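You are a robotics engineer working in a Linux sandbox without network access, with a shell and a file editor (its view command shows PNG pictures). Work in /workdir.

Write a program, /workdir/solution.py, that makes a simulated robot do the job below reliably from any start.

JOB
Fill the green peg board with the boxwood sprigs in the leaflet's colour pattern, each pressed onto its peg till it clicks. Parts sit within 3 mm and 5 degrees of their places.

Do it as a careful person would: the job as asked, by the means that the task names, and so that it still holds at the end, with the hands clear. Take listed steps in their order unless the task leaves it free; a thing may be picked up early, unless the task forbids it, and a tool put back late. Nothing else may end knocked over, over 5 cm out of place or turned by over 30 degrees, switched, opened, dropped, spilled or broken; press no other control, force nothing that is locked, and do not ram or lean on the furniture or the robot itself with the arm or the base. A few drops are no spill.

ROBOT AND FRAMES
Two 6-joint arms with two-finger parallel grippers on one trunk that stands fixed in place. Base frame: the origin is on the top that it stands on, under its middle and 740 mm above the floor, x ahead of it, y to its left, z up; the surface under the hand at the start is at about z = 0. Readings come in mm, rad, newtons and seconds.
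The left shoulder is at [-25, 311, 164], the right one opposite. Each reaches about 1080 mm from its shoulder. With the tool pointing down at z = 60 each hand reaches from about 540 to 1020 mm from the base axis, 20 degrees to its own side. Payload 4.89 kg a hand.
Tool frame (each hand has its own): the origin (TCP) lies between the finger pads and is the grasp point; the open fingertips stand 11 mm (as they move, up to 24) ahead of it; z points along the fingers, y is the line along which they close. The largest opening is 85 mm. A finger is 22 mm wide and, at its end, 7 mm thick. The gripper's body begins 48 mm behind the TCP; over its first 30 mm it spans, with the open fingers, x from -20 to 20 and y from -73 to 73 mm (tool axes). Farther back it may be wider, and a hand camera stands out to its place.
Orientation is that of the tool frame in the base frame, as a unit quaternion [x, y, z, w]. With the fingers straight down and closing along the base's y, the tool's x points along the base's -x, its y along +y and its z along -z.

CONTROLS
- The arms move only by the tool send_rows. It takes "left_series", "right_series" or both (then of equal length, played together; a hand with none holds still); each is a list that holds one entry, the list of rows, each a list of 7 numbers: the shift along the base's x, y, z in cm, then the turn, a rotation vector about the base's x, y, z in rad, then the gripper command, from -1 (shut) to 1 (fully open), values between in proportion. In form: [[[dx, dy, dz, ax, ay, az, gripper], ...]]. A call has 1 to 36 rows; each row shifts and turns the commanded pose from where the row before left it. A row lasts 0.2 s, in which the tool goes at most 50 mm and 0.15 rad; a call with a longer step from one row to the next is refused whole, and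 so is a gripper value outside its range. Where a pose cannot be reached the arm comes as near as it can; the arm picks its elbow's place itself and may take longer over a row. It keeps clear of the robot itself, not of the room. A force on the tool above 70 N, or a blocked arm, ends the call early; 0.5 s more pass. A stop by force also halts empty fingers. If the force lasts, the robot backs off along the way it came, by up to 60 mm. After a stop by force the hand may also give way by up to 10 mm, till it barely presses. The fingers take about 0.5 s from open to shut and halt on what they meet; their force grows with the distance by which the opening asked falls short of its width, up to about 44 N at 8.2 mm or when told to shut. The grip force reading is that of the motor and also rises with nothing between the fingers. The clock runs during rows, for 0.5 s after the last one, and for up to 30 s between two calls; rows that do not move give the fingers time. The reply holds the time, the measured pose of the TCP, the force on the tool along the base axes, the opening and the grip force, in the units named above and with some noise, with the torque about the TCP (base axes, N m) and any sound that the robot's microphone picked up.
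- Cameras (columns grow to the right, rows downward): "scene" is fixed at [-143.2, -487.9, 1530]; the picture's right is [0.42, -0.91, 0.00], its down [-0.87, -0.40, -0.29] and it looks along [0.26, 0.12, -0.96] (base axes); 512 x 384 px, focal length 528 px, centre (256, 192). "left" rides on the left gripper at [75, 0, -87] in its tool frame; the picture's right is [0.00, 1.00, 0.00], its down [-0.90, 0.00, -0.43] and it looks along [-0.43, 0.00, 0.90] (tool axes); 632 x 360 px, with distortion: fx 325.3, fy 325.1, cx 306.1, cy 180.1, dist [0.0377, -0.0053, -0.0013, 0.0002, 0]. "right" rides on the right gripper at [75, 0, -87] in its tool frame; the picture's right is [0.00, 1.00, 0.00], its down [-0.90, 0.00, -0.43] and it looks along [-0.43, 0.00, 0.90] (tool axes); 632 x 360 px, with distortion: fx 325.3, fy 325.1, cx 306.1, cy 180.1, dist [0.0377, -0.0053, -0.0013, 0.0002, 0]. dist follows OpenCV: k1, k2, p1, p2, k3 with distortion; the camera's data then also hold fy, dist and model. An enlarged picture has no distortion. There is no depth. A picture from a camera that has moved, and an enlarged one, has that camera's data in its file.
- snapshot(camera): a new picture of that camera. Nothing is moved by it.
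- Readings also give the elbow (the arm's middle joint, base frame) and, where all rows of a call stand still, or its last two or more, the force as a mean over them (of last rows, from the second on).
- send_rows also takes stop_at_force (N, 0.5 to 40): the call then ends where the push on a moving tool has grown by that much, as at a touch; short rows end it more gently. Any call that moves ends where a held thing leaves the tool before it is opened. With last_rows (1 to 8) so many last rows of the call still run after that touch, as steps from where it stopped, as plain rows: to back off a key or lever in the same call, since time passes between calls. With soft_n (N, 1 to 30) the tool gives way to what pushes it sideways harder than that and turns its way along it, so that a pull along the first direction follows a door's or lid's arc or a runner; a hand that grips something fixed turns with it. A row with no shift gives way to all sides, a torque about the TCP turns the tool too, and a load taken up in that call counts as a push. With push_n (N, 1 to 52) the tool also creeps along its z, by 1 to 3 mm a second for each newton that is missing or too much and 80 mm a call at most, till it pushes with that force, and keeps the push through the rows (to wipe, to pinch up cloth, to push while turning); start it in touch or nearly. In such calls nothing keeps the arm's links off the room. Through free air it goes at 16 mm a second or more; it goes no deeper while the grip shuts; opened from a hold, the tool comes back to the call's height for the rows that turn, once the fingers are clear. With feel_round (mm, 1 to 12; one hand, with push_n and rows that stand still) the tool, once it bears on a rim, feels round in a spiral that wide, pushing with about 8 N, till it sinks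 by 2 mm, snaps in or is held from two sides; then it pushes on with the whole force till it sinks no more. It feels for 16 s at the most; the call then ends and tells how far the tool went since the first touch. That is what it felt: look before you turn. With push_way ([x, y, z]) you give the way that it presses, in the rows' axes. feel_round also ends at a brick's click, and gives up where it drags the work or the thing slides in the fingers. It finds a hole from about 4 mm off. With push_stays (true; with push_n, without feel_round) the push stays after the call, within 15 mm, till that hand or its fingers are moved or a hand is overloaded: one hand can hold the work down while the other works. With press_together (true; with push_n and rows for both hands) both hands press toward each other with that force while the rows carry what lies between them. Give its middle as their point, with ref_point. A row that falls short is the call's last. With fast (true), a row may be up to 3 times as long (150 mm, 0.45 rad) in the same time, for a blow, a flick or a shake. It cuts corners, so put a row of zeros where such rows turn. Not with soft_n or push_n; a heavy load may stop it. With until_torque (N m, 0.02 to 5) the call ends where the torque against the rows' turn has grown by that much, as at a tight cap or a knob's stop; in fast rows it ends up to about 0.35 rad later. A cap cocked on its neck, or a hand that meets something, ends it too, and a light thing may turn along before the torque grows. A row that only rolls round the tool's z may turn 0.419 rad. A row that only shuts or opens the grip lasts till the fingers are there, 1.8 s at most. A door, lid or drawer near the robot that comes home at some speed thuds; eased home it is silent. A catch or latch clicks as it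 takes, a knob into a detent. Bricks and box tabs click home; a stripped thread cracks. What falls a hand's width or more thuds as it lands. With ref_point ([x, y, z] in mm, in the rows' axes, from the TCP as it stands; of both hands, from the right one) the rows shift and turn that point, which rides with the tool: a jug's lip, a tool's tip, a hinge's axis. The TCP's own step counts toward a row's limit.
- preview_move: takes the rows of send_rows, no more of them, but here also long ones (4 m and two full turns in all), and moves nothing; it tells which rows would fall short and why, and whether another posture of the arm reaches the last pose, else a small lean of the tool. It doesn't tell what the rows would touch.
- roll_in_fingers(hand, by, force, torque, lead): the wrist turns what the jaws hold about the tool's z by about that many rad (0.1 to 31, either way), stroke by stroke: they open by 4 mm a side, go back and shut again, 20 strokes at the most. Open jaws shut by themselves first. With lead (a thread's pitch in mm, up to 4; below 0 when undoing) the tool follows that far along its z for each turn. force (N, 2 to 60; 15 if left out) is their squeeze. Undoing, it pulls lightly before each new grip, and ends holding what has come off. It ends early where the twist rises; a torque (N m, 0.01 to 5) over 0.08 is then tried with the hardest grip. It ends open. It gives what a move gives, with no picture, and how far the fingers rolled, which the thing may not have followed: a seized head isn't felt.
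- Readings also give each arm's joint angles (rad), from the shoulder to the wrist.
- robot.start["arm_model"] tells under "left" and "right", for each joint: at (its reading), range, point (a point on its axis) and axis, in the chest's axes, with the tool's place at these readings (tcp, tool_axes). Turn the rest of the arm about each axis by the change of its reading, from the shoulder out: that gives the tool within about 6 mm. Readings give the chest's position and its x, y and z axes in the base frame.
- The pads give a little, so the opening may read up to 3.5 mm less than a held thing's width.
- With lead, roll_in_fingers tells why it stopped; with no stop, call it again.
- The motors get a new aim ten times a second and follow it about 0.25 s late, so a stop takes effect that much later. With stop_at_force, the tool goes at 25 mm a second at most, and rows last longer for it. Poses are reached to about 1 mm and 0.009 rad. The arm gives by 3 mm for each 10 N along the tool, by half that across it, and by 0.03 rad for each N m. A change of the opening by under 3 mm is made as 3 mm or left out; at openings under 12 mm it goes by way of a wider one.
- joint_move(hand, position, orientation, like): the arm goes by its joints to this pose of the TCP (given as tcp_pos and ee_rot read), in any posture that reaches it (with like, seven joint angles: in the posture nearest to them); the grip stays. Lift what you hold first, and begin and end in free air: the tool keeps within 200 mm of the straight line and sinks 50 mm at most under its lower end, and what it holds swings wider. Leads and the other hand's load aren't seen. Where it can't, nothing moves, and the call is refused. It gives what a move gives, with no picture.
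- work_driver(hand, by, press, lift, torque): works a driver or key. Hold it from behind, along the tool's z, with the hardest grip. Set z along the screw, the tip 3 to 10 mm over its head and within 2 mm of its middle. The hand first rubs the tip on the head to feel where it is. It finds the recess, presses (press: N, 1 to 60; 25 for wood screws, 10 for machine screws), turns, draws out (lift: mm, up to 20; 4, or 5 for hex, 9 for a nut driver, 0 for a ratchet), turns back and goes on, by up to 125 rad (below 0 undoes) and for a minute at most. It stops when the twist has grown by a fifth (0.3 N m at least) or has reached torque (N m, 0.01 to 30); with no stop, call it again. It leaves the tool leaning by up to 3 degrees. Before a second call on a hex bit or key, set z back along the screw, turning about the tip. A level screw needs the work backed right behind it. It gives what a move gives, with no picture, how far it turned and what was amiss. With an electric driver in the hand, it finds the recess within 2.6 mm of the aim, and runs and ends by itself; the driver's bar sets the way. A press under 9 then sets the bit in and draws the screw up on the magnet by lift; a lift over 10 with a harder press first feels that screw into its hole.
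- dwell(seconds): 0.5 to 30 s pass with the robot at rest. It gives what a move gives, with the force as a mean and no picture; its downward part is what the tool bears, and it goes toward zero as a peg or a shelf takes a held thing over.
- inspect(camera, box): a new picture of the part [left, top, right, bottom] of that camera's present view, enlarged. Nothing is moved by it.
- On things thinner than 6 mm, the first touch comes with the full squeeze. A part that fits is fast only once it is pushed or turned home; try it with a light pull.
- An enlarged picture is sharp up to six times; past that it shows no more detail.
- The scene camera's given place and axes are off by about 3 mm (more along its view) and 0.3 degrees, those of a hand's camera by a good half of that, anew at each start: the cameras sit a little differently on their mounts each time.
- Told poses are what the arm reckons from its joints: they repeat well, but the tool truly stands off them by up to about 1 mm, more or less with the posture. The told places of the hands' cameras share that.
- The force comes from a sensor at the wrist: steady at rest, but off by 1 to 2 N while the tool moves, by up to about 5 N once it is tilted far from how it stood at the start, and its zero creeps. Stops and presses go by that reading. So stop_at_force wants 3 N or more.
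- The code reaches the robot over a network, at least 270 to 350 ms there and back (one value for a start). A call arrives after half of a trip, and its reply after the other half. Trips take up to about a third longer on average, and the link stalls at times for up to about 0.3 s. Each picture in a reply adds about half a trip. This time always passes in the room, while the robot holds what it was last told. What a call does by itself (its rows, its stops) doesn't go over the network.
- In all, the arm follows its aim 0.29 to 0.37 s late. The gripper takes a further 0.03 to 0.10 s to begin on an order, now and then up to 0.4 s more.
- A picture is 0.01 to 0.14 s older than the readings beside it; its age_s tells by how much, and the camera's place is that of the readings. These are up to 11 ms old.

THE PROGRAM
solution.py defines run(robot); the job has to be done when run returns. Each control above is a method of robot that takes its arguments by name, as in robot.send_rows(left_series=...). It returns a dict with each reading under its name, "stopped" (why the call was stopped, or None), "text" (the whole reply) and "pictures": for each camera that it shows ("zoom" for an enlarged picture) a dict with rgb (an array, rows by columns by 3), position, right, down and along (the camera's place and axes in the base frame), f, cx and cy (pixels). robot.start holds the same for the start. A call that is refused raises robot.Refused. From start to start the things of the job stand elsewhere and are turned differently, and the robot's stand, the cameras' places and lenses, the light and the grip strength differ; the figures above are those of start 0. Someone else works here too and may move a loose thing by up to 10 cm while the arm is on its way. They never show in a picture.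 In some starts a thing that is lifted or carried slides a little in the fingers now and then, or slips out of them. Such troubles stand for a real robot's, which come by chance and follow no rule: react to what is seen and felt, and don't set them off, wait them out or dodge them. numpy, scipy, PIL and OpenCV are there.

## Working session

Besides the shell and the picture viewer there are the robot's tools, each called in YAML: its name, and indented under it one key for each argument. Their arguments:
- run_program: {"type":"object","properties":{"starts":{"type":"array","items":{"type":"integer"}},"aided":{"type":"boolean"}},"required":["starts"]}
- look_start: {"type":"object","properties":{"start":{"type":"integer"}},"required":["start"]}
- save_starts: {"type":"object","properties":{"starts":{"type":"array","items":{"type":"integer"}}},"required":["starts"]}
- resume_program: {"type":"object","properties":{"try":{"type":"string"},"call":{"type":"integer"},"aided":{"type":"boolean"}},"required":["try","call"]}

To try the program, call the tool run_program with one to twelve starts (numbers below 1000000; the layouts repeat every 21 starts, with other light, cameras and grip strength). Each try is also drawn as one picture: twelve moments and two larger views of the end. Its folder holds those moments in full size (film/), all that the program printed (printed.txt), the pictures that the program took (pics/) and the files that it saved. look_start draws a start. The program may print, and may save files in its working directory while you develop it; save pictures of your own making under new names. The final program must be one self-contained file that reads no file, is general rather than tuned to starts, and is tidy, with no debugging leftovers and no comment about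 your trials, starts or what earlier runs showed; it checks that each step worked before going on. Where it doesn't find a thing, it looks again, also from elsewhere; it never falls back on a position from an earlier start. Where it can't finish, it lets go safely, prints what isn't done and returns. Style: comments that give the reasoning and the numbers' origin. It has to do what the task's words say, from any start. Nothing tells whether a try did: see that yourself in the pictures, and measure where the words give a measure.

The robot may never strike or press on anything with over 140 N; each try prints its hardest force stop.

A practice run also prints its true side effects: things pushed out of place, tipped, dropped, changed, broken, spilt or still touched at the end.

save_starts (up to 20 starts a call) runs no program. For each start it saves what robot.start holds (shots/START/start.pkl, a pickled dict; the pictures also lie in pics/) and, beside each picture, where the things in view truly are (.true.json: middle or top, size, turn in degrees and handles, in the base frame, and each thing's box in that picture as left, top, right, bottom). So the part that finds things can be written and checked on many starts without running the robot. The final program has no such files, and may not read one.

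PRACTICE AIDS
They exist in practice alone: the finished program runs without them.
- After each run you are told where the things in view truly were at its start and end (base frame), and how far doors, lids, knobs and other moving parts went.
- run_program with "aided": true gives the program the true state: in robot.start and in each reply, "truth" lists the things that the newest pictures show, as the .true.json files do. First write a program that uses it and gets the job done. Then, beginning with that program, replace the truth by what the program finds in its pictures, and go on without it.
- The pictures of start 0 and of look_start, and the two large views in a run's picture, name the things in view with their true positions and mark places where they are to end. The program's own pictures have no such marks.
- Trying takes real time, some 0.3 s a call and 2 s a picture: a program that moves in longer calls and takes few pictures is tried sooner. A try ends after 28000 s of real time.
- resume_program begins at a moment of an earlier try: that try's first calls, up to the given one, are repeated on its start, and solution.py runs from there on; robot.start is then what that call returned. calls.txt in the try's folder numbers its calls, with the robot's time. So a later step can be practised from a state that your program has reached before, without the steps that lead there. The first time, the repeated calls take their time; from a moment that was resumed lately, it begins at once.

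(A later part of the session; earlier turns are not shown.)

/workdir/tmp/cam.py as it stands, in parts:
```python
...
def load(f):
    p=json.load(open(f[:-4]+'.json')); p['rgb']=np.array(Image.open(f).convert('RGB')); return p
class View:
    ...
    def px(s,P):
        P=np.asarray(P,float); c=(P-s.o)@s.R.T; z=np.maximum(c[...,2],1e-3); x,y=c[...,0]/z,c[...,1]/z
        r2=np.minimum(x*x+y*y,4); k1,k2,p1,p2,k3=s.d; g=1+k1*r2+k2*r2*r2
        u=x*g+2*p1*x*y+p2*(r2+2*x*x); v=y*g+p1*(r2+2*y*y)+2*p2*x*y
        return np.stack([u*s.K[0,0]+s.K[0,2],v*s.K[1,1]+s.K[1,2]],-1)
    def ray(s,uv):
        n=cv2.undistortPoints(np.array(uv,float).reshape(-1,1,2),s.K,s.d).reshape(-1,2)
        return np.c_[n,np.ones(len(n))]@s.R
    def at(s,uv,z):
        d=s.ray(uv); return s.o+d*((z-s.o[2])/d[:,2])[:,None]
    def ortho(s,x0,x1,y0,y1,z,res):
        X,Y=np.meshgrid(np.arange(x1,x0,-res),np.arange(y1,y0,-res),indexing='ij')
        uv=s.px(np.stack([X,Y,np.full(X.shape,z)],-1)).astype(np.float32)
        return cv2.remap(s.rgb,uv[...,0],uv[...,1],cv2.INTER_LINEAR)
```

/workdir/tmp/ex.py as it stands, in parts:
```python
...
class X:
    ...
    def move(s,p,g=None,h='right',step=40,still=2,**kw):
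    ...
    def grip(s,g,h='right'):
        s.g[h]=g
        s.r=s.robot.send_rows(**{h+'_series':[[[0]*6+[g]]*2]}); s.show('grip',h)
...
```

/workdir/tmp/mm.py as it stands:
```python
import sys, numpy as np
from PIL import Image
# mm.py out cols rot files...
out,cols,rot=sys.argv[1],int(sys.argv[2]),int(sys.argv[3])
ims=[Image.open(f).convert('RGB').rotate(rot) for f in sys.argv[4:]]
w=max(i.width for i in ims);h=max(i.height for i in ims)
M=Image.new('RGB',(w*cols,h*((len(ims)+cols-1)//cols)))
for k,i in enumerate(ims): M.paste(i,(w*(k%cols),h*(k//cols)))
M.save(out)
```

```bash
cd /workdir; mkdir -p data; for s in 0 1 2 3 4 5 6 7 8 9 10; do mkdir -p data/s$s; cp runs/008_start$s/pics/* runs/008_start$s/printed.txt data/s$s/; done; cat > tmp/truthdb.py <<'E'
import json,glob,ast,os,pickle,numpy as np
DB={}
for s in range(21):
    th={}
    L=[json.load(open(f))['things'] for f in glob.glob(f'shots/{s}/pics/*.true.json')]
    if os.path.exists(f'data/s{s}/printed.txt'):
        L+=[ast.literal_eval(l[6:]) for l in open(f'data/s{s}/printed.txt') if l.startswith('TRUTH')]
    for l in L:
        for t in l: th[(t['name'],tuple(t['centre']))]=t
    DB[s]=list(th.values())
    sp=np.array([t['centre'][:2] for t in DB[s] if t['name']=='boxwood sprig'])
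    r=np.hypot(sp[:,0]-60,sp[:,1]+420)
    if s<11: print(s,len(sp),'rmin',np.sort(r)[:2].round(),'mast',np.hypot(*sp.T).min().round(),[(t['name'],t['centre'],t['yaw']) for t in DB[s] if t['name'] in('peg board','boxwood leaflet')], {t['name'] for t in DB[s]}-{'peg board','boxwood leaflet','boxwood sprig'})
pickle.dump(DB,open('data/truth.pkl','wb'))
E
python3 tmp/truthdb.py; ls data/s0; python3 tmp/mm.py tmp/a.png 2 180 $(for s in 1 8 3 6; do ls data/s$s/0*_right.png | sed -n '4p;6p'; done)
```

```text
0 18 rmin [173. 232.] mast 154.0 [] set()
1 18 rmin [252. 268.] mast 247.0 [] {'bottle holder', 'coupling ring'}
2 18 rmin [127. 274.] mast 363.0 [] set()
3 16 rmin [232. 258.] mast 163.0 [] set()
4 17 rmin [197. 259.] mast 336.0 [] set()
5 18 rmin [116. 239.] mast 188.0 [] {'bottle holder', 'coupling ring'}
6 18 rmin [266. 338.] mast 128.0 [] {'bottle holder', 'coupling ring', 'piping nozzle'}
7 18 rmin [163. 165.] mast 154.0 [('boxwood leaflet', [599.0, -170.0, 133.0], -90.0), ('peg board', [324.0, -245.0, 14.0], -90.0)] {'coupling ring'}
8 17 rmin [221. 236.] mast 246.0 [] set()
9 17 rmin [166. 203.] mast 189.0 [] set()
10 16 rmin [210. 241.] mast 263.0 [] set()
000_left.json
000_left.png
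000_right.json
000_right.png
000_scene.json
000_scene.png
007_right.json
007_right.png
009_right.json
009_right.png
012_right.json
012_right.png
014_right.json
014_right.png
017_right.json
017_right.png
019_right.json
019_right.png
022_right.json
022_right.png
printed.txt
```

View /workdir/tmp/a.png

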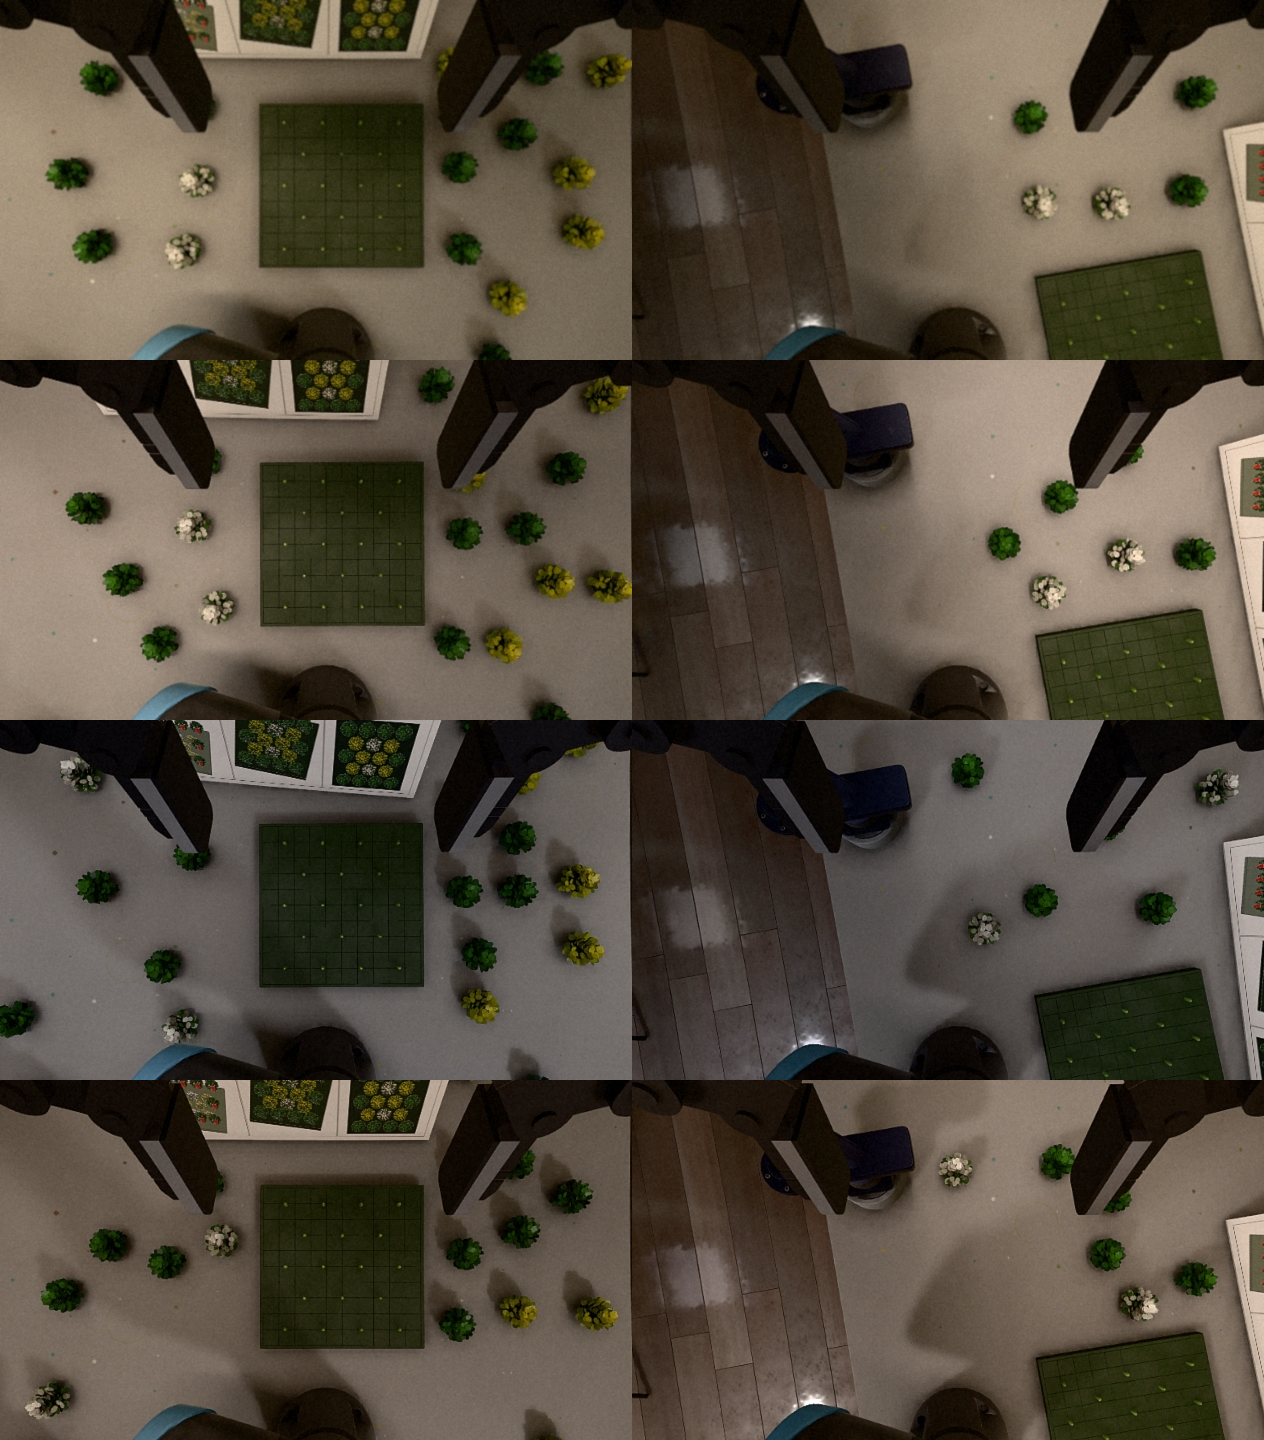

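```bash
cd /workdir
cat > tmp/t1.py <<'E'
import sys; sys.path.insert(0,'tmp')
from cam import *
import pickle
DB=pickle.load(open('data/truth.pkl','rb'))
tiles=[];t2=[]
for s in range(11):
    fs=sorted(glob.glob(f'data/s{s}/0*_right.png'))[1:]
    out=[]
    for f in fs[:5]:
        v=View(load(f)); o=v.ortho(100,450,-750,100,0,4).reshape(-1,3).astype(float); o=o[o.sum(1)>0]
        o=o[o.sum(1)>np.median(o.sum(1))]
        out.append(np.round(np.median(np.log(o[:,[0,2]]/o[:,[1]]+1e-3),0),2).tolist())
    print(s,out)
    if len(fs)>5:
        im=np.array(Image.open(fs[-1]))[::-1,::-1]
        if len(tiles)<8: tiles.append(cv2.resize(im[130:250,240:400],None,fx=2,fy=2,interpolation=cv2.INTER_CUBIC))
        if len(t2)<4: t2.append(np.array(Image.open(fs[-2]))[::-1,::-1])
A=np.vstack([np.hstack(tiles[:4]),np.hstack(tiles[4:])])
B=np.vstack([np.hstack(t2[:2]),np.hstack(t2[2:])])
Image.fromarray(np.vstack([A[:,:1264],B])).save('tmp/a.png')
E
python3 tmp/t1.py
```

```text
0 [[0.12, -0.09], [0.11, -0.08], [0.11, -0.07], [0.11, -0.07], [0.11, -0.07]]
1 [[0.12, -0.2], [0.12, -0.21], [0.12, -0.18], [0.12, -0.18], [0.12, -0.18]]
2 [[0.03, -0.03], [0.03, -0.03], [0.04, -0.03], [0.04, -0.04], [0.04, -0.04]]
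3 [[0.05, -0.02], [0.05, -0.03], [0.06, -0.03], [0.06, -0.03], [0.06, -0.03]]
4 [[0.13, -0.16], [0.13, -0.16], [0.14, -0.15], [0.14, -0.16], [0.14, -0.15]]
5 [[0.06, -0.09], [0.06, -0.09], [0.06, -0.09], [0.06, -0.1], [0.06, -0.1]]
6 [[0.12, -0.13], [0.12, -0.13], [0.13, -0.13], [0.14, -0.14], [0.13, -0.14]]
7 [[0.09, -0.15], [0.09, -0.14], [0.08, -0.14], [0.08, -0.15], [0.08, -0.15]]
8 [[0.11, -0.13], [0.12, -0.13], [0.12, -0.12], [0.12, -0.12], [0.11, -0.12]]
9 [[0.09, -0.06], [0.09, -0.06], [0.09, -0.06], [0.09, -0.07], [0.09, -0.06]]
10 [[0.12, -0.14], [0.12, -0.14], [0.1, -0.12], [0.1, -0.13], [0.1, -0.12]]
```

View /workdir/tmp/a.png

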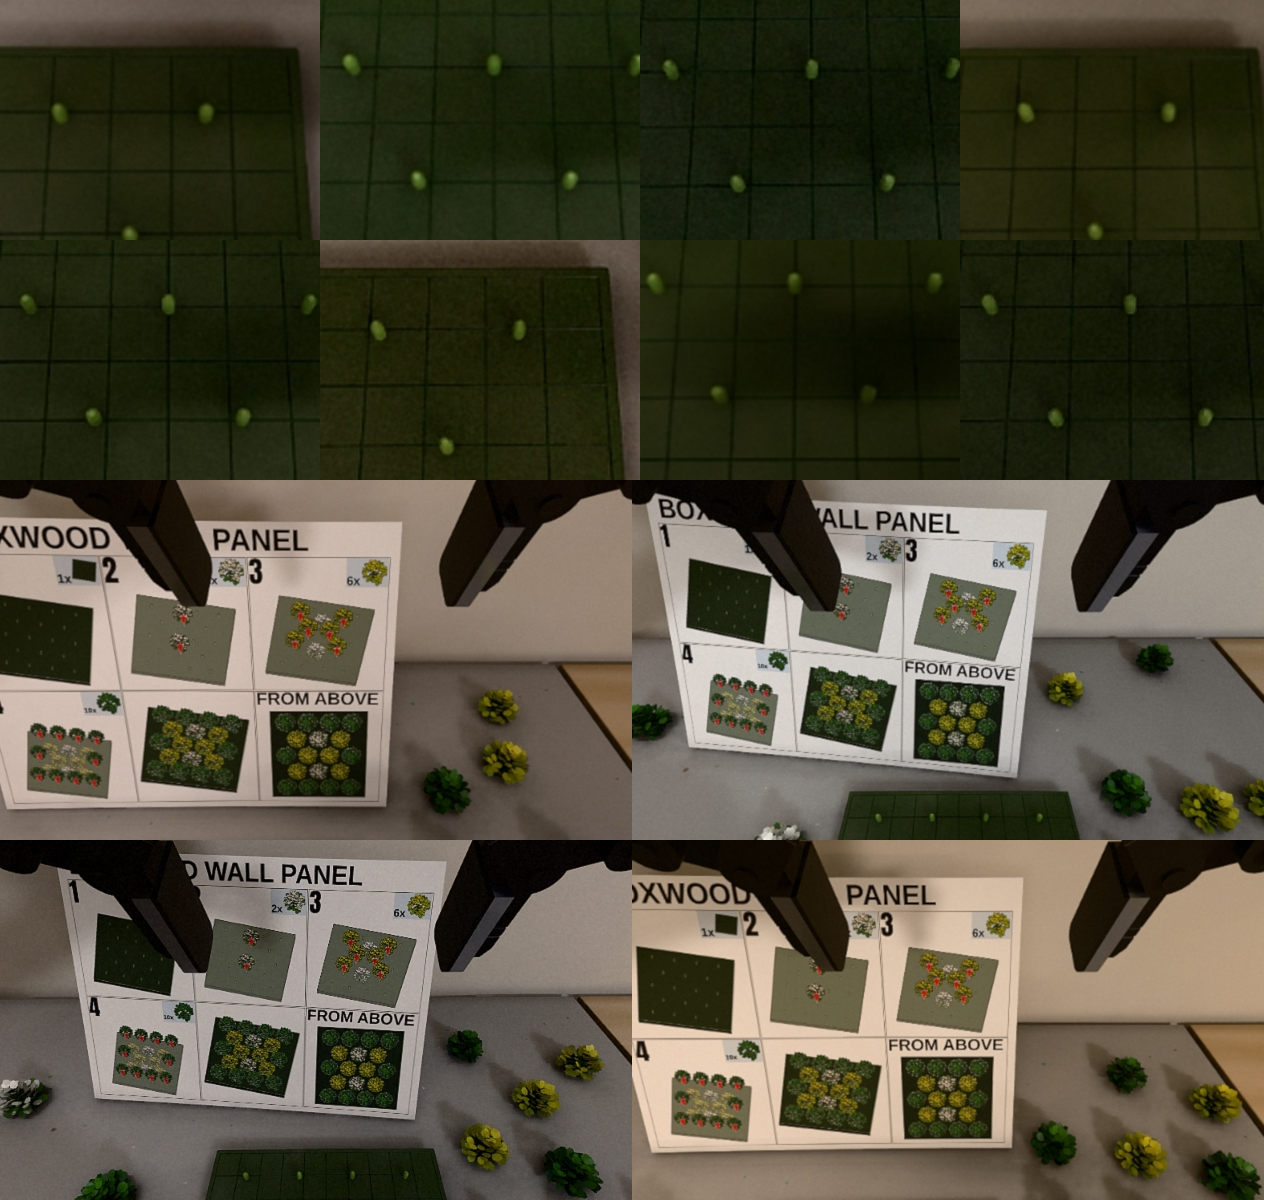

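```bash
cd /workdir; cat > tmp/t2.py <<'E'
import sys; sys.path.insert(0,'tmp')
from cam import *
from scipy import ndimage as ni
from scipy.optimize import least_squares
np.set_printoptions(suppress=True,precision=2,linewidth=150)
tiles=[]
for s in (0,2,3,4,5,6,7,9,10):
    fs=sorted(glob.glob(f'data/s{s}/0*_right.png'))[1:]
    v=View(load(fs[5]))
    o=v.ortho(400,900,-950,50,0,2)
    for x in (700,750): o[(900-x)//2,::6]=(255,0,0)
    tiles.append(o)
Image.fromarray(np.vstack([np.hstack(tiles[i:i+3]) for i in (0,3,6)])).save('tmp/a.png')
# peg lattice
for s in (5,7,2,9):
    fs=sorted(glob.glob(f'data/s{s}/0*_right.png'))[1:]
    obs=[]
    for f in (fs[2],fs[6]):
        v=View(load(f)); g=np.log(v.rgb[...,1].astype(float)+4)
        d=cv2.GaussianBlur(g,(0,0),1.0)-np.log(cv2.medianBlur(np.ascontiguousarray(v.rgb[...,1]),21)+4.)
        lab,n=ni.label(d>0.3)
        c=np.array(ni.center_of_mass(d,lab,range(1,n+1)))[:,::-1]
        P=v.at(c,21)
        b={5:(274,-395),7:(324,-245)}.get(s,(324,-445))
        k=(abs(P[:,0]-b[0])<110)&(abs(P[:,1]-b[1])<110)
        P=P[k]; P=P[np.lexsort((P[:,1],np.round((P[:,0]-b[0])/48)))]
        if s in (5,7): print(s,(P[:,:2]-b).round(1).tolist())
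E
python3 tmp/t2.py
```

```text
5 [[-95.6, -86.7], [-95.7, -29.5], [-95.4, 27.7], [-96.4, 85.4], [-48.7, -57.5], [-48.7, -0.5], [-48.6, 56.3], [-1.1, -86.4], [-1.0, -29.0], [-1.0, 28.0], [-1.9, 85.6], [46.3, -57.3], [46.3, -0.4], [45.6, 57.3], [93.3, -85.7], [93.1, -29.0], [93.0, 28.5], [93.1, 85.7]]
5 [[-92.6, -86.3], [-92.8, -28.5], [-92.8, 28.1], [-92.9, 85.5], [-46.8, -57.5], [-47.0, -0.0], [-47.1, 57.4], [0.4, -86.0], [0.2, -28.6], [0.2, 28.7], [0.3, 86.5], [46.7, -56.9], [46.3, -0.0], [46.9, 57.1], [93.6, -85.3], [93.8, -28.4], [93.6, 28.8], [93.5, 85.9], [75.3, 110.0]]
7 [[-93.1, -87.7], [-92.8, -30.3], [-93.1, 27.2], [-93.0, 85.0], [-45.8, -58.8], [-45.8, -1.2], [-45.5, 56.3], [1.6, -87.6], [1.2, -30.6], [1.7, 27.7], [1.4, 84.6], [48.8, -58.9], [48.8, -1.1], [48.9, 56.6], [95.5, -87.9], [96.0, -30.3], [90.4, 23.8], [96.6, 84.9]]
7 [[-93.2, -87.6], [-93.1, -29.8], [-93.2, 27.9], [-92.9, 86.0], [-45.5, -58.9], [-45.5, -1.2], [-45.1, 57.0], [2.1, -88.1], [2.1, -30.4], [2.2, 27.7], [2.6, 85.8], [49.1, -59.1], [49.1, -1.3], [49.1, 55.9], [96.0, -88.2], [96.0, -30.7], [96.4, 27.1], [96.3, 84.3], [74.1, 101.3], [73.5, 108.4]]
```

View /workdir/tmp/a.png

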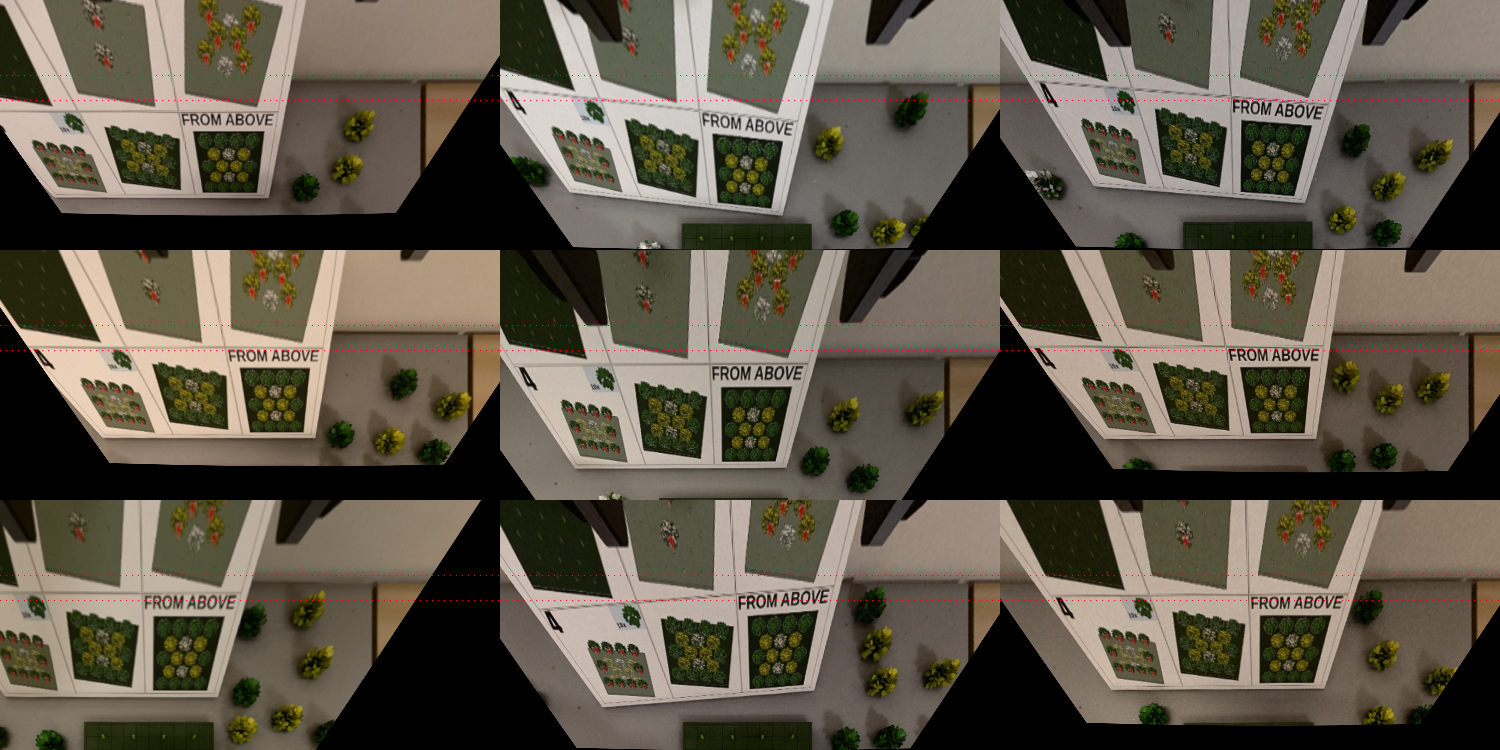

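```bash
cd /workdir; cat tmp/ex.py tmp/cam.py > solution.py; cat >> solution.py <<'E'
def run(robot):
    x=X(robot)
    p=x.p['left'].copy(); p[2]=400
    x.move(p,h='left',still=0)
    x.move([400,450,400],h='left',still=0)
    x.move([324,-445,300],still=0)
    for yaw in (0,-1.2,-2.4,1.2,2.4):
        x.move([324,-445,130,yaw,0],still=3)
        robot.snapshot(camera='right')
        robot.inspect(camera='right',box=[156,0,466,176])
    x.move([324,-445,130,0,0],still=0)
    x.move([344,-630,120,0,0],g=0.1)
    s=robot.snapshot(camera='right')
    c=min([np.array(t['centre']) for t in s['truth']],key=lambda c:np.linalg.norm(c[:2]-[344,-630]))
    x.move([c[0]+2,c[1]+2,80,-1.57,0])
    x.move([c[0]+2,c[1]+2,56.5,-1.57,0])
    x.grip(-1); x.grip(-0.2)
    x.move([c[0]+2,c[1]+2,56.5,0,0])
    x.grip(-1)
    s=robot.snapshot(camera='right')
    print(min([t for t in s['truth']],key=lambda t:np.linalg.norm(np.array(t['centre'])-c)))
    x.move([c[0]+2,c[1]+2,120,0,0])
    x.move([324+65,-445,120,0,0])
    s=robot.snapshot(camera='right')
    robot.inspect(camera='right',box=[206,0,406,112])
    print(' '*2500)
E
```

```text
(no output)
```

run_program:
  starts: [2]
  aided: true

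```text
start 2: the program ran to its end; ended at 65 s after 32 calls; force stops 0; side effects: bx sprig4 is still touched; picture: runs/009_start2/film.png
truly, at the start (base frame, mm): boxwood sprig middle [447.0, -633.0, 23.0], turned -68.0 degrees; boxwood sprig middle [662.0, -758.0, 23.0], turned 71.0 degrees; boxwood sprig middle [468.0, 56.0, 23.0], turned -57.0 degrees; boxwood sprig middle [344.0, -630.0, 23.0], turned 23.0 degrees; boxwood sprig middle [264.0, -710.0, 23.0], turned -118.0 degrees; boxwood sprig middle [374.0, -3.0, 23.0], turned 172.0 degrees; boxwood sprig middle [600.0, -602.0, 23.0], turned 107.0 degrees; boxwood sprig middle [169.0, -749.0, 23.0], turned 84.0 degrees; boxwood sprig middle [279.0, -795.0, 23.0], turned 146.0 degrees; boxwood sprig middle [432.0, -715.0, 23.0], turned 76.0 degrees; boxwood sprig middle [344.0, -710.0, 23.0], turned 144.0 degrees; boxwood sprig middle [390.0, -262.0, 23.0], turned 11.0 degrees; boxwood sprig middle [439.0, -790.0, 23.0], turned 88.0 degrees; boxwood sprig middle [236.0, -630.0, 23.0], turned 157.0 degrees; boxwood sprig middle [349.0, -104.0, 23.0], turned -169.0 degrees; boxwood sprig middle [278.0, -234.0, 23.0], turned -89.0 degrees
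truly, at the end (base frame, mm): boxwood sprig middle [447.0, -633.0, 23.0], turned -68.0 degrees; boxwood sprig middle [662.0, -758.0, 23.0], turned 71.0 degrees; boxwood sprig middle [468.0, 56.0, 23.0], turned -57.0 degrees; boxwood sprig middle [389.0, -445.0, 87.0], turned 23.0 degrees; boxwood sprig middle [264.0, -710.0, 23.0], turned -118.0 degrees; boxwood sprig middle [374.0, -3.0, 23.0], turned 172.0 degrees; boxwood sprig middle [600.0, -602.0, 23.0], turned 107.0 degrees; boxwood sprig middle [169.0, -749.0, 23.0], turned 84.0 degrees; boxwood sprig middle [279.0, -795.0, 23.0], turned 146.0 degrees; boxwood sprig middle [432.0, -715.0, 23.0], turned 76.0 degrees; boxwood sprig middle [344.0, -710.0, 23.0], turned 144.0 degrees; boxwood sprig middle [134.0, -523.0, 23.0], turned -16.0 degrees; boxwood sprig middle [390.0, -262.0, 23.0], turned 11.0 degrees; boxwood sprig middle [439.0, -790.0, 23.0], turned 88.0 degrees; boxwood sprig middle [236.0, -630.0, 23.0], turned 157.0 degrees; boxwood sprig middle [349.0, -104.0, 23.0], turned -169.0 degrees
```

```bash
cd /workdir; mkdir -p data/cal2; cp runs/009_start2/pics/* data/cal2; sed -n '4,20p' runs/009_start2/printed.txt | cut -c1-190; F=($(ls data/cal2/*.png | tail -n +4)); python3 tmp/mm.py tmp/a.png 2 180 ${F[0]} ${F[1]} ${F[11]} ${F[12]} ${F[13]} ${F[7]}; tail -4 runs/009_start2/calls.txt
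```

```text
[324.0, -445.0, 130.0, 0.0, 0.0] 13.1 [323.2, -445.0, 130.3] [0.0, 1.0, 0.001, -0.001] [0.12, -1.07, -0.47] [0.11, -0.02, -0.01] 85.1 0.0 None []
[324.0, -445.0, 130.0, -1.2, 0.0] 17.7 [323.7, -445.0, 130.0] [0.564, 0.826, 0.0, -0.001] [-0.18, -0.47, 0.34] [0.07, -0.03, -0.02] 85.1 0.2 None []
[324.0, -445.0, 130.0, -2.4, 0.0] 22.2 [323.7, -445.0, 129.8] [0.932, 0.362, 0.001, 0.0] [0.17, -0.44, 0.05] [0.08, 0.03, 0.0] 85.1 0.0 None []
[324.0, -445.0, 130.0, 1.2, 0.0] 30.3 [323.8, -444.6, 129.7] [-0.564, 0.826, 0.002, 0.001] [-0.4, -0.27, -0.18] [0.01, -0.08, -0.01] 85.1 0.0 None []
[324.0, -445.0, 130.0, 2.4, 0.0] 34.9 [323.7, -445.2, 129.4] [0.932, -0.362, 0.0, 0.001] [-0.21, -0.77, 0.18] [0.09, 0.0, -0.01] 85.1 0.1 None []
[324.0, -445.0, 130.0, 0.0, 0.0] 40.6 [323.4, -445.1, 129.5] [0.001, 1.0, 0.002, -0.002] [-0.3, -0.4, 0.4] [0.07, -0.05, -0.02] 85.1 0.0 None []
[344.0, -630.0, 120.0, 0.0, 0.0] 43.2 [343.3, -630.2, 120.0] [0.001, 1.0, 0.002, -0.001] [-0.31, -1.26, -0.69] [0.05, -0.06, -0.01] 47.2 0.1 None []
[346.0, -628.0, 80.0, -1.57, 0.0] 47.6 [346.0, -627.7, 79.7] [0.706, 0.708, 0.002, -0.001] [-0.26, -0.44, -0.29] [0.07, -0.06, 0.0] 47.2 0.2 None []
[346.0, -628.0, 56.5, -1.57, 0.0] 49.3 [345.8, -627.3, 56.4] [0.706, 0.708, 0.002, -0.001] [0.02, -0.89, -0.48] [0.12, -0.05, 0.02] 47.2 0.0 None []
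grip 51.6 [345.9, -627.4, 56.7] [0.706, 0.708, 0.001, 0.0] [-0.67, -0.34, 1.87] [0.13, -0.07, 0.02] 16.5 41.4 None []
grip 53.2 [345.7, -627.3, 55.7] [0.706, 0.708, 0.001, 0.0] [-0.43, -0.74, 0.44] [0.13, -0.03, 0.01] 34.0 0.0 None []
[346.0, -628.0, 56.5, 0.0, 0.0] 57.2 [345.8, -627.5, 55.6] [-0.002, 1.0, 0.004, 0.0] [-0.6, -0.59, -0.75] [0.08, -0.08, 0.0] 34.0 0.1 None []
grip 58.8 [345.9, -627.6, 56.4] [-0.002, 1.0, 0.004, 0.0] [-0.73, -0.51, -0.39] [0.09, -0.12, -0.01] 16.8 42.0 None []
{'name': 'boxwood sprig', 'centre': [346.0, -628.0, 23.0], 'size': [50.0, 50.0, 46.0], 'yaw': 23.0, 'tilt': 1, 'foot_top_z': [0.0, 47.0]}
[346.0, -628.0, 120.0, 0.0, 0.0] 61.0 [346.0, -627.8, 119.5] [-0.002, 1.0, 0.004, 0.0] [-0.71, -0.39, -0.45] [0.16, -0.09, -0.02] 16.8 41.6 None []
[389.0, -445.0, 120.0, 0.0, 0.0] 63.4 [389.0, -445.0, 119.4] [-0.002, 1.0, 0.003, -0.001] [0.03, 0.07, -0.65] [0.1, 0.0, 0.01] 16.8 41.9 None []
                                                                                                                                                                                              
29 61.0 s send_rows
30 63.4 s send_rows
31 63.7 s snapshot
32 64.3 s inspect
```

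View /workdir/tmp/a.png

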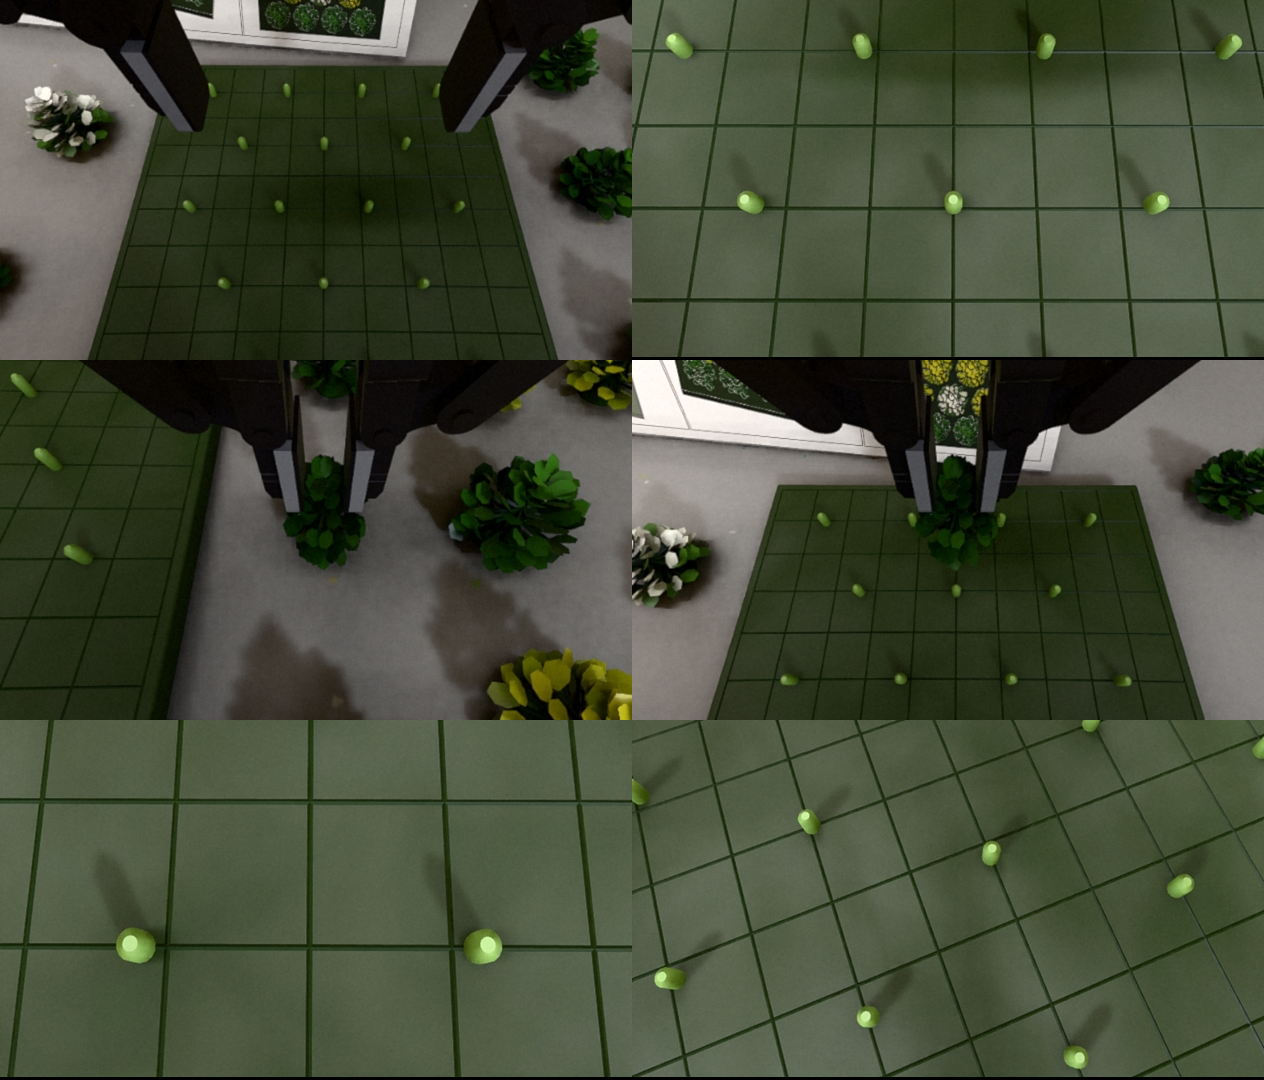

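```bash
cd /workdir; cat > tmp/t3.py <<'E'
import sys; sys.path.insert(0,'tmp')
from cam import *
from scipy import ndimage as ni
from scipy.optimize import least_squares
from scipy.spatial.transform import Rotation as Rot
np.set_printoptions(suppress=True,precision=3,linewidth=150)
LAT=np.array([(2-r,c-(n-1)/2) for r,n in enumerate((4,3,4,3,4)) for c in range(n)])
def pegs(q): 
    c,s=np.cos(q[3]),np.sin(q[3]); l=LAT*q[4:6]
    return np.c_[q[0]+c*l[:,0]-s*l[:,1],q[1]+s*l[:,0]+c*l[:,1],np.full(18,q[2])]
def det(v,P,top):
    u=v.px(P); sc=v.K[0,0]/((P-v.o)@v.R[2]); w=int(11*sc); x,y=int(u[0]),int(u[1])
    H,W=v.rgb.shape[:2]
    if x<w or y<w or x+w>=W or y+w>=H: return None
    p=v.rgb[y-w:y+w+1,x-w:x+w+1].astype(np.float32)
    g=cv2.GaussianBlur(p[...,1],(0,0),0.3*sc); bg=np.median(g); mx=g.max()
    if mx<1.6*bg or np.median(p[...,2])>0.85*bg: return None
    if top:
        side=np.median(g[g>bg+0.25*(mx-bg)]); th=(side+mx)/2
    else: th=bg+0.25*(mx-bg)
    lab,n=ni.label(g>th); m=lab==lab.flat[g.argmax()]
    if m[0].any() or m[-1].any() or m[:,0].any() or m[:,-1].any(): return None
    wt=ni.binary_dilation(m)*np.clip((g-th)/(0.15*(mx-bg))+0.5,0,1)
    cy,cx=ni.center_of_mass(wt); return np.array([x-w+cx,y-w+cy])
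for kind,top,z in (('zoom',1,27),('zoom',0,21),('right',0,21),('right',1,27)):
    vs=[View(load(f)) for f in sorted(glob.glob(f'data/cal2/0*_{kind}.png')) if '000_' not in f][:5]
    q0=np.array([324,-445,z,0,47.2,57.3]); obs=[]
    for v in vs:
        for i,P in enumerate(pegs(q0)):
            d=det(v,P,top)
            if d is not None and abs(v.ray(d)[0][2])/np.linalg.norm(v.ray(d)[0])>0.75: obs.append((v,i,v.ray(d)[0]@v.R.T))
    def res(q):
        P=pegs(q); out=[]; D=Rot.from_rotvec(q[9:12]).as_matrix()
        for v,i,n in obs:
            o=v.o+q[6:9]@v.R; d=(D@n)@v.R
            out.append((o+d*(P[i,2]-o[2])/d[2]-P[i])[:2])
        return np.r_[np.ravel(out)/0.15,q[6:9]/2,q[9:12]/0.004]
    r=least_squares(res,np.r_[q0,np.zeros(6)],loss='soft_l1')
    print(kind,top,len(obs),r.x[:6],r.x[6:9],np.degrees(r.x[9:]),'rms',(r.fun[:-6]*0.15).std())
E
python3 tmp/t3.py
```

```text
zoom 1 24 [ 324.069 -443.872   26.654   -0.002   47.225   57.401] [-0.185  1.195  0.445] [-0.014 -0.136 -0.047] rms 0.20558922744834165
zoom 0 25 [ 323.825 -444.133   76.267   -0.001   36.326   44.085] [-0.939 19.289  1.143] [-0.199  0.14   0.08 ] rms 0.22707070788754566
right 0 70 [ 324.118 -444.497  202.769   -0.001    8.688   10.573] [ 0.005 64.653  7.176] [-0.019 -0.129 -0.041] rms 0.18151509664162915
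right 1 68 [ 324.131 -444.17   132.026   -0.001   24.883   30.246] [-0.016 39.232  1.75 ] [-0.05  -0.14  -0.051] rms 0.17991242312722996
```

```bash
cd /workdir; cat tmp/ex.py tmp/cam.py > solution.py; cat >> solution.py <<'E'
def run(robot):
    x=X(robot); x.g['right']=-1; x.p['right'][3:]=0
    P=np.array([371.3,-443.95])
    x.move([P[0],P[1]+28,100]); x.move([P[0]+20,P[1]+28,60],stop_at_force=4,step=5) if 0 else None
    for off in ((0,5),(0,3.5),(3.5,0),(0,2.5),(-2.5,0),(0,1.5)):
        x.move([P[0]+off[0],P[1]+off[1],92])
        x.move([P[0]+off[0],P[1]+off[1],66],stop_at_force=3,step=2)
        x.move([P[0]+off[0],P[1]+off[1],92])
    x.move([P[0],P[1],92])
    for z in np.arange(82,58,-2.):
        x.move([P[0],P[1],z],still=2)
    s=robot.snapshot(camera='right')
    print(min([t for t in s['truth']],key=lambda t:np.linalg.norm(np.array(t['centre'])[:2]-P)))
    x.move([P[0],P[1],70]); x.move([P[0],P[1],72]); x.move([P[0],P[1],70])
    x.grip(0)
    x.move([P[0],P[1],120])
    s=robot.snapshot(camera='right')
    print(min([t for t in s['truth']],key=lambda t:np.linalg.norm(np.array(t['centre'])[:2]-P)))
    print(' '*2500)
E
```

```text
(no output)
```

resume_program:
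  try: "009_start2"
  call: 32
  aided: true

```text
start 2: the program ran to its end; ended at 129 s after 39 calls; force stops 0; side effects: none; picture: runs/010_start2/film.png
truly, at the start (base frame, mm): boxwood sprig middle [447.0, -633.0, 23.0], turned -68.0 degrees; boxwood sprig middle [662.0, -758.0, 23.0], turned 71.0 degrees; boxwood sprig middle [468.0, 56.0, 23.0], turned -57.0 degrees; boxwood sprig middle [344.0, -630.0, 23.0], turned 23.0 degrees; boxwood sprig middle [264.0, -710.0, 23.0], turned -118.0 degrees; boxwood sprig middle [374.0, -3.0, 23.0], turned 172.0 degrees; boxwood sprig middle [600.0, -602.0, 23.0], turned 107.0 degrees; boxwood sprig middle [169.0, -749.0, 23.0], turned 84.0 degrees; boxwood sprig middle [279.0, -795.0, 23.0], turned 146.0 degrees; boxwood sprig middle [432.0, -715.0, 23.0], turned 76.0 degrees; boxwood sprig middle [344.0, -710.0, 23.0], turned 144.0 degrees; boxwood sprig middle [390.0, -262.0, 23.0], turned 11.0 degrees; boxwood sprig middle [439.0, -790.0, 23.0], turned 88.0 degrees; boxwood sprig middle [236.0, -630.0, 23.0], turned 157.0 degrees; boxwood sprig middle [349.0, -104.0, 23.0], turned -169.0 degrees; boxwood sprig middle [278.0, -234.0, 23.0], turned -89.0 degrees
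truly, at the end (base frame, mm): boxwood sprig middle [447.0, -633.0, 23.0], turned -68.0 degrees; boxwood sprig middle [662.0, -758.0, 23.0], turned 71.0 degrees; boxwood sprig middle [468.0, 56.0, 23.0], turned -57.0 degrees; boxwood sprig middle [371.0, -444.0, 39.0], turned 24.0 degrees; boxwood sprig middle [264.0, -710.0, 23.0], turned -118.0 degrees; boxwood sprig middle [374.0, -3.0, 23.0], turned 172.0 degrees; boxwood sprig middle [600.0, -602.0, 23.0], turned 107.0 degrees; boxwood sprig middle [169.0, -749.0, 23.0], turned 84.0 degrees; boxwood sprig middle [279.0, -795.0, 23.0], turned 146.0 degrees; boxwood sprig middle [432.0, -715.0, 23.0], turned 76.0 degrees; boxwood sprig middle [344.0, -710.0, 23.0], turned 144.0 degrees; boxwood sprig middle [134.0, -523.0, 23.0], turned -16.0 degrees; boxwood sprig middle [390.0, -262.0, 23.0], turned 11.0 degrees; boxwood sprig middle [439.0, -790.0, 23.0], turned 88.0 degrees; boxwood sprig middle [236.0, -630.0, 23.0], turned 157.0 degrees; boxwood sprig middle [349.0, -104.0, 23.0], turned -169.0 degrees
```

```bash
cd /workdir; D=$(ls -d runs/* | tail -1); echo $D; grep -v ', 92.0' $D/printed.txt | sed 's/; the commanded pose is now the measured one//; s/(right hand)//' | cut -c1-330
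```

```text
runs/010_start2
[371.3, -415.95, 100.0, 0.0, 0.0] 66.1 [371.1, -415.4, 100.4] [-0.002, 1.0, 0.002, -0.001] [-0.39, -0.63, -0.48] [0.2, -0.03, -0.01] 16.8 41.7 None []
[371.3, -438.95, 66.0, 0.0, 0.0] 70.0 [371.6, -438.8, 82.8] [-0.002, 1.0, 0.002, 0.0] [-0.4, -0.8, 0.4] [0.1, -0.08, 0.02] 16.8 41.9 stopped in row 8 : the force on the tool changed by as much as was asked; the commanded pose now lies on the row's line, as far along as the tool got []
[371.3, -440.45, 66.0, 0.0, 0.0] 75.5 [371.7, -440.5, 82.9] [0.002, 1.0, 0.003, 0.0] [-0.3, -1.1, -0.3] [0.15, -0.05, 0.0] 16.8 41.2 stopped in row 8 : the force on the tool changed by as much as was asked; the commanded pose now lies on the row's line, as far along as the tool got []
[374.8, -443.95, 66.0, 0.0, 0.0] 81.1 [374.0, -443.4, 83.0] [-0.002, 1.0, 0.003, 0.0] [0.0, -1.6, 0.3] [0.24, -0.02, 0.02] 16.8 41.0 stopped in row 7 : the force on the tool changed by as much as was asked; the commanded pose now lies on the row's line, as far along as the tool got []
[371.3, -441.45, 66.0, 0.0, 0.0] 86.6 [371.8, -441.6, 82.9] [0.003, 1.0, 0.003, 0.0] [-0.2, -0.9, 0.5] [0.12, -0.05, 0.01] 16.8 41.6 stopped in row 7 : the force on the tool changed by as much as was asked; the commanded pose now lies on the row's line, as far along as the tool got []
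[368.8, -443.95, 66.0, 0.0, 0.0] 92.1 [369.1, -444.3, 83.0] [-0.002, 1.0, 0.003, 0.001] [-0.2, -0.9, -0.6] [0.12, -0.04, 0.0] 16.8 42.3 stopped in row 7 : the force on the tool changed by as much as was asked; the commanded pose now lies on the row's line, as far along as the tool got []
[371.3, -442.45, 66.0, 0.0, 0.0] 97.8 [371.3, -442.3, 83.0] [-0.002, 1.0, 0.003, 0.001] [-0.1, -1.7, -0.1] [0.23, -0.07, 0.03] 16.8 41.9 stopped in row 7 : the force on the tool changed by as much as was asked; the commanded pose now lies on the row's line, as far along as the tool got []
[371.3, -443.95, 82.0, 0.0, 0.0] 102.5 [371.2, -443.3, 82.6] [0.003, 1.0, 0.002, 0.001] [0.0, -1.51, 0.24] [0.11, -0.06, 0.02] 16.8 41.6 None []
[371.3, -443.95, 80.0, 0.0, 0.0] 104.1 [371.1, -444.3, 81.2] [0.003, 1.0, 0.001, 0.001] [-0.49, -2.82, 2.9] [-0.03, -0.14, 0.01] 16.8 42.2 None []
[371.3, -443.95, 78.0, 0.0, 0.0] 105.7 [370.9, -443.8, 77.8] [0.003, 1.0, 0.003, 0.0] [-0.66, -0.99, -0.31] [0.16, -0.12, 0.0] 22.4 41.8 None []
[371.3, -443.95, 76.0, 0.0, 0.0] 107.4 [371.0, -443.7, 75.8] [0.003, 1.0, 0.003, 0.0] [-0.5, -0.84, -0.09] [0.1, -0.07, 0.01] 22.8 41.8 None []
[371.3, -443.95, 74.0, 0.0, 0.0] 109.0 [371.1, -443.9, 73.9] [0.003, 1.0, 0.003, 0.0] [-0.6, -0.88, -0.11] [0.12, -0.08, 0.0] 22.8 41.6 None []
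[371.3, -443.95, 72.0, 0.0, 0.0] 110.6 [371.0, -443.7, 72.0] [0.003, 1.0, 0.003, 0.0] [-0.39, -1.16, -0.12] [0.17, -0.05, 0.01] 22.8 41.6 None []
[371.3, -443.95, 70.0, 0.0, 0.0] 112.2 [371.0, -443.8, 72.0] [0.003, 1.0, 0.004, 0.0] [-1.82, -0.77, 5.39] [0.23, -0.03, 0.03] 22.8 41.6 None []
[371.3, -443.95, 68.0, 0.0, 0.0] 113.8 [371.1, -443.9, 72.0] [0.003, 1.0, 0.004, 0.0] [-3.66, -0.24, 11.56] [0.3, -0.02, 0.03] 22.8 41.7 None []
[371.3, -443.95, 66.0, 0.0, 0.0] 115.4 [371.1, -443.9, 72.0] [0.003, 1.0, 0.003, 0.0] [-5.09, 0.75, 17.24] [0.35, 0.05, 0.01] 22.8 42.1 None []
[371.3, -443.95, 64.0, 0.0, 0.0] 117.0 [371.2, -443.9, 71.9] [0.003, 1.0, 0.003, 0.0] [-6.48, 1.99, 23.07] [0.2, 0.08, 0.0] 22.8 41.8 None []
[371.3, -443.95, 62.0, 0.0, 0.0] 118.6 [371.3, -443.9, 71.9] [0.003, 1.0, 0.002, 0.0] [-8.07, 2.78, 28.84] [0.19, 0.13, -0.02] 22.8 41.6 None []
[371.3, -443.95, 60.0, 0.0, 0.0] 120.2 [371.2, -444.2, 70.7] [0.004, 1.0, 0.003, 0.002] [-6.15, 3.39, 32.11] [0.27, 0.08, -0.09] 22.8 41.5 None []
{'name': 'boxwood sprig', 'centre': [371.0, -444.0, 39.0], 'size': [50.0, 50.0, 46.0], 'yaw': 24.0, 'tilt': 0, 'foot_top_z': [16.0, 62.0]}
[371.3, -443.95, 70.0, 0.0, 0.0] 122.2 [371.0, -443.7, 70.8] [0.004, 1.0, 0.001, 0.0] [0.46, -2.17, 3.17] [0.1, -0.19, -0.01] 22.8 42.3 None []
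[371.3, -443.95, 72.0, 0.0, 0.0] 123.8 [371.3, -443.7, 71.8] [0.004, 1.0, 0.003, -0.003] [-0.42, -1.6, -0.64] [0.22, -0.09, -0.01] 22.8 42.0 None []
[371.3, -443.95, 70.0, 0.0, 0.0] 125.5 [371.3, -443.7, 71.0] [0.004, 1.0, 0.002, -0.003] [-1.08, -1.17, 2.79] [0.15, -0.04, 0.0] 22.8 41.6 None []
grip 127.1 [371.2, -443.8, 69.7] [0.004, 1.0, 0.003, -0.003] [-0.63, -0.84, 0.54] [0.1, -0.1, -0.02] 42.2 0.1 None []
[371.3, -443.95, 120.0, 0.0, 0.0] 128.9 [370.8, -443.6, 120.0] [0.004, 1.0, 0.002, -0.003] [-1.03, -0.77, -0.43] [0.17, -0.14, -0.04] 42.2 0.0 None []
{'name': 'boxwood sprig', 'centre': [371.0, -444.0, 39.0], 'size': [50.0, 50.0, 46.0], 'yaw': 24.0, 'tilt': 0, 'foot_top_z': [16.0, 62.0]}
                                                                                                                                                                                                                                                                                                                                          
```

```bash
cd /workdir; cat tmp/ex.py tmp/cam.py > solution.py; cat >> solution.py <<'E'
def run(robot):
    x=X(robot); x.g['right']=-1; x.p['right'][3:]=0
    P=np.array([371.3,-443.95])
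    def tr():
        print('   ',[l for l in x.r['text'].split('\n') if not l.startswith(('left','right_','chest','time','right joints'))])
        s=robot.snapshot(camera='right')
        t=min([t for t in s['truth']],key=lambda t:np.linalg.norm(np.array(t['centre'])[:2]-P)); print('   ',t['centre'],t['yaw'],t['tilt'],t['size'],t['foot_top_z'])
    x.move([P[0],P[1],92]); tr()
    for z in (82,80,79,78,77,74,70,64,58,52):
        x.move([P[0],P[1],z],still=2); tr()
    x.move([P[0],P[1],71]); x.move([P[0],P[1],74]); tr(); x.move([P[0],P[1],77]); tr()
    x.move([P[0],P[1],70])
    x.grip(0)
    x.move([P[0],P[1],120]); tr()
    print(' '*2500)
E
```

```text
(no output)
```

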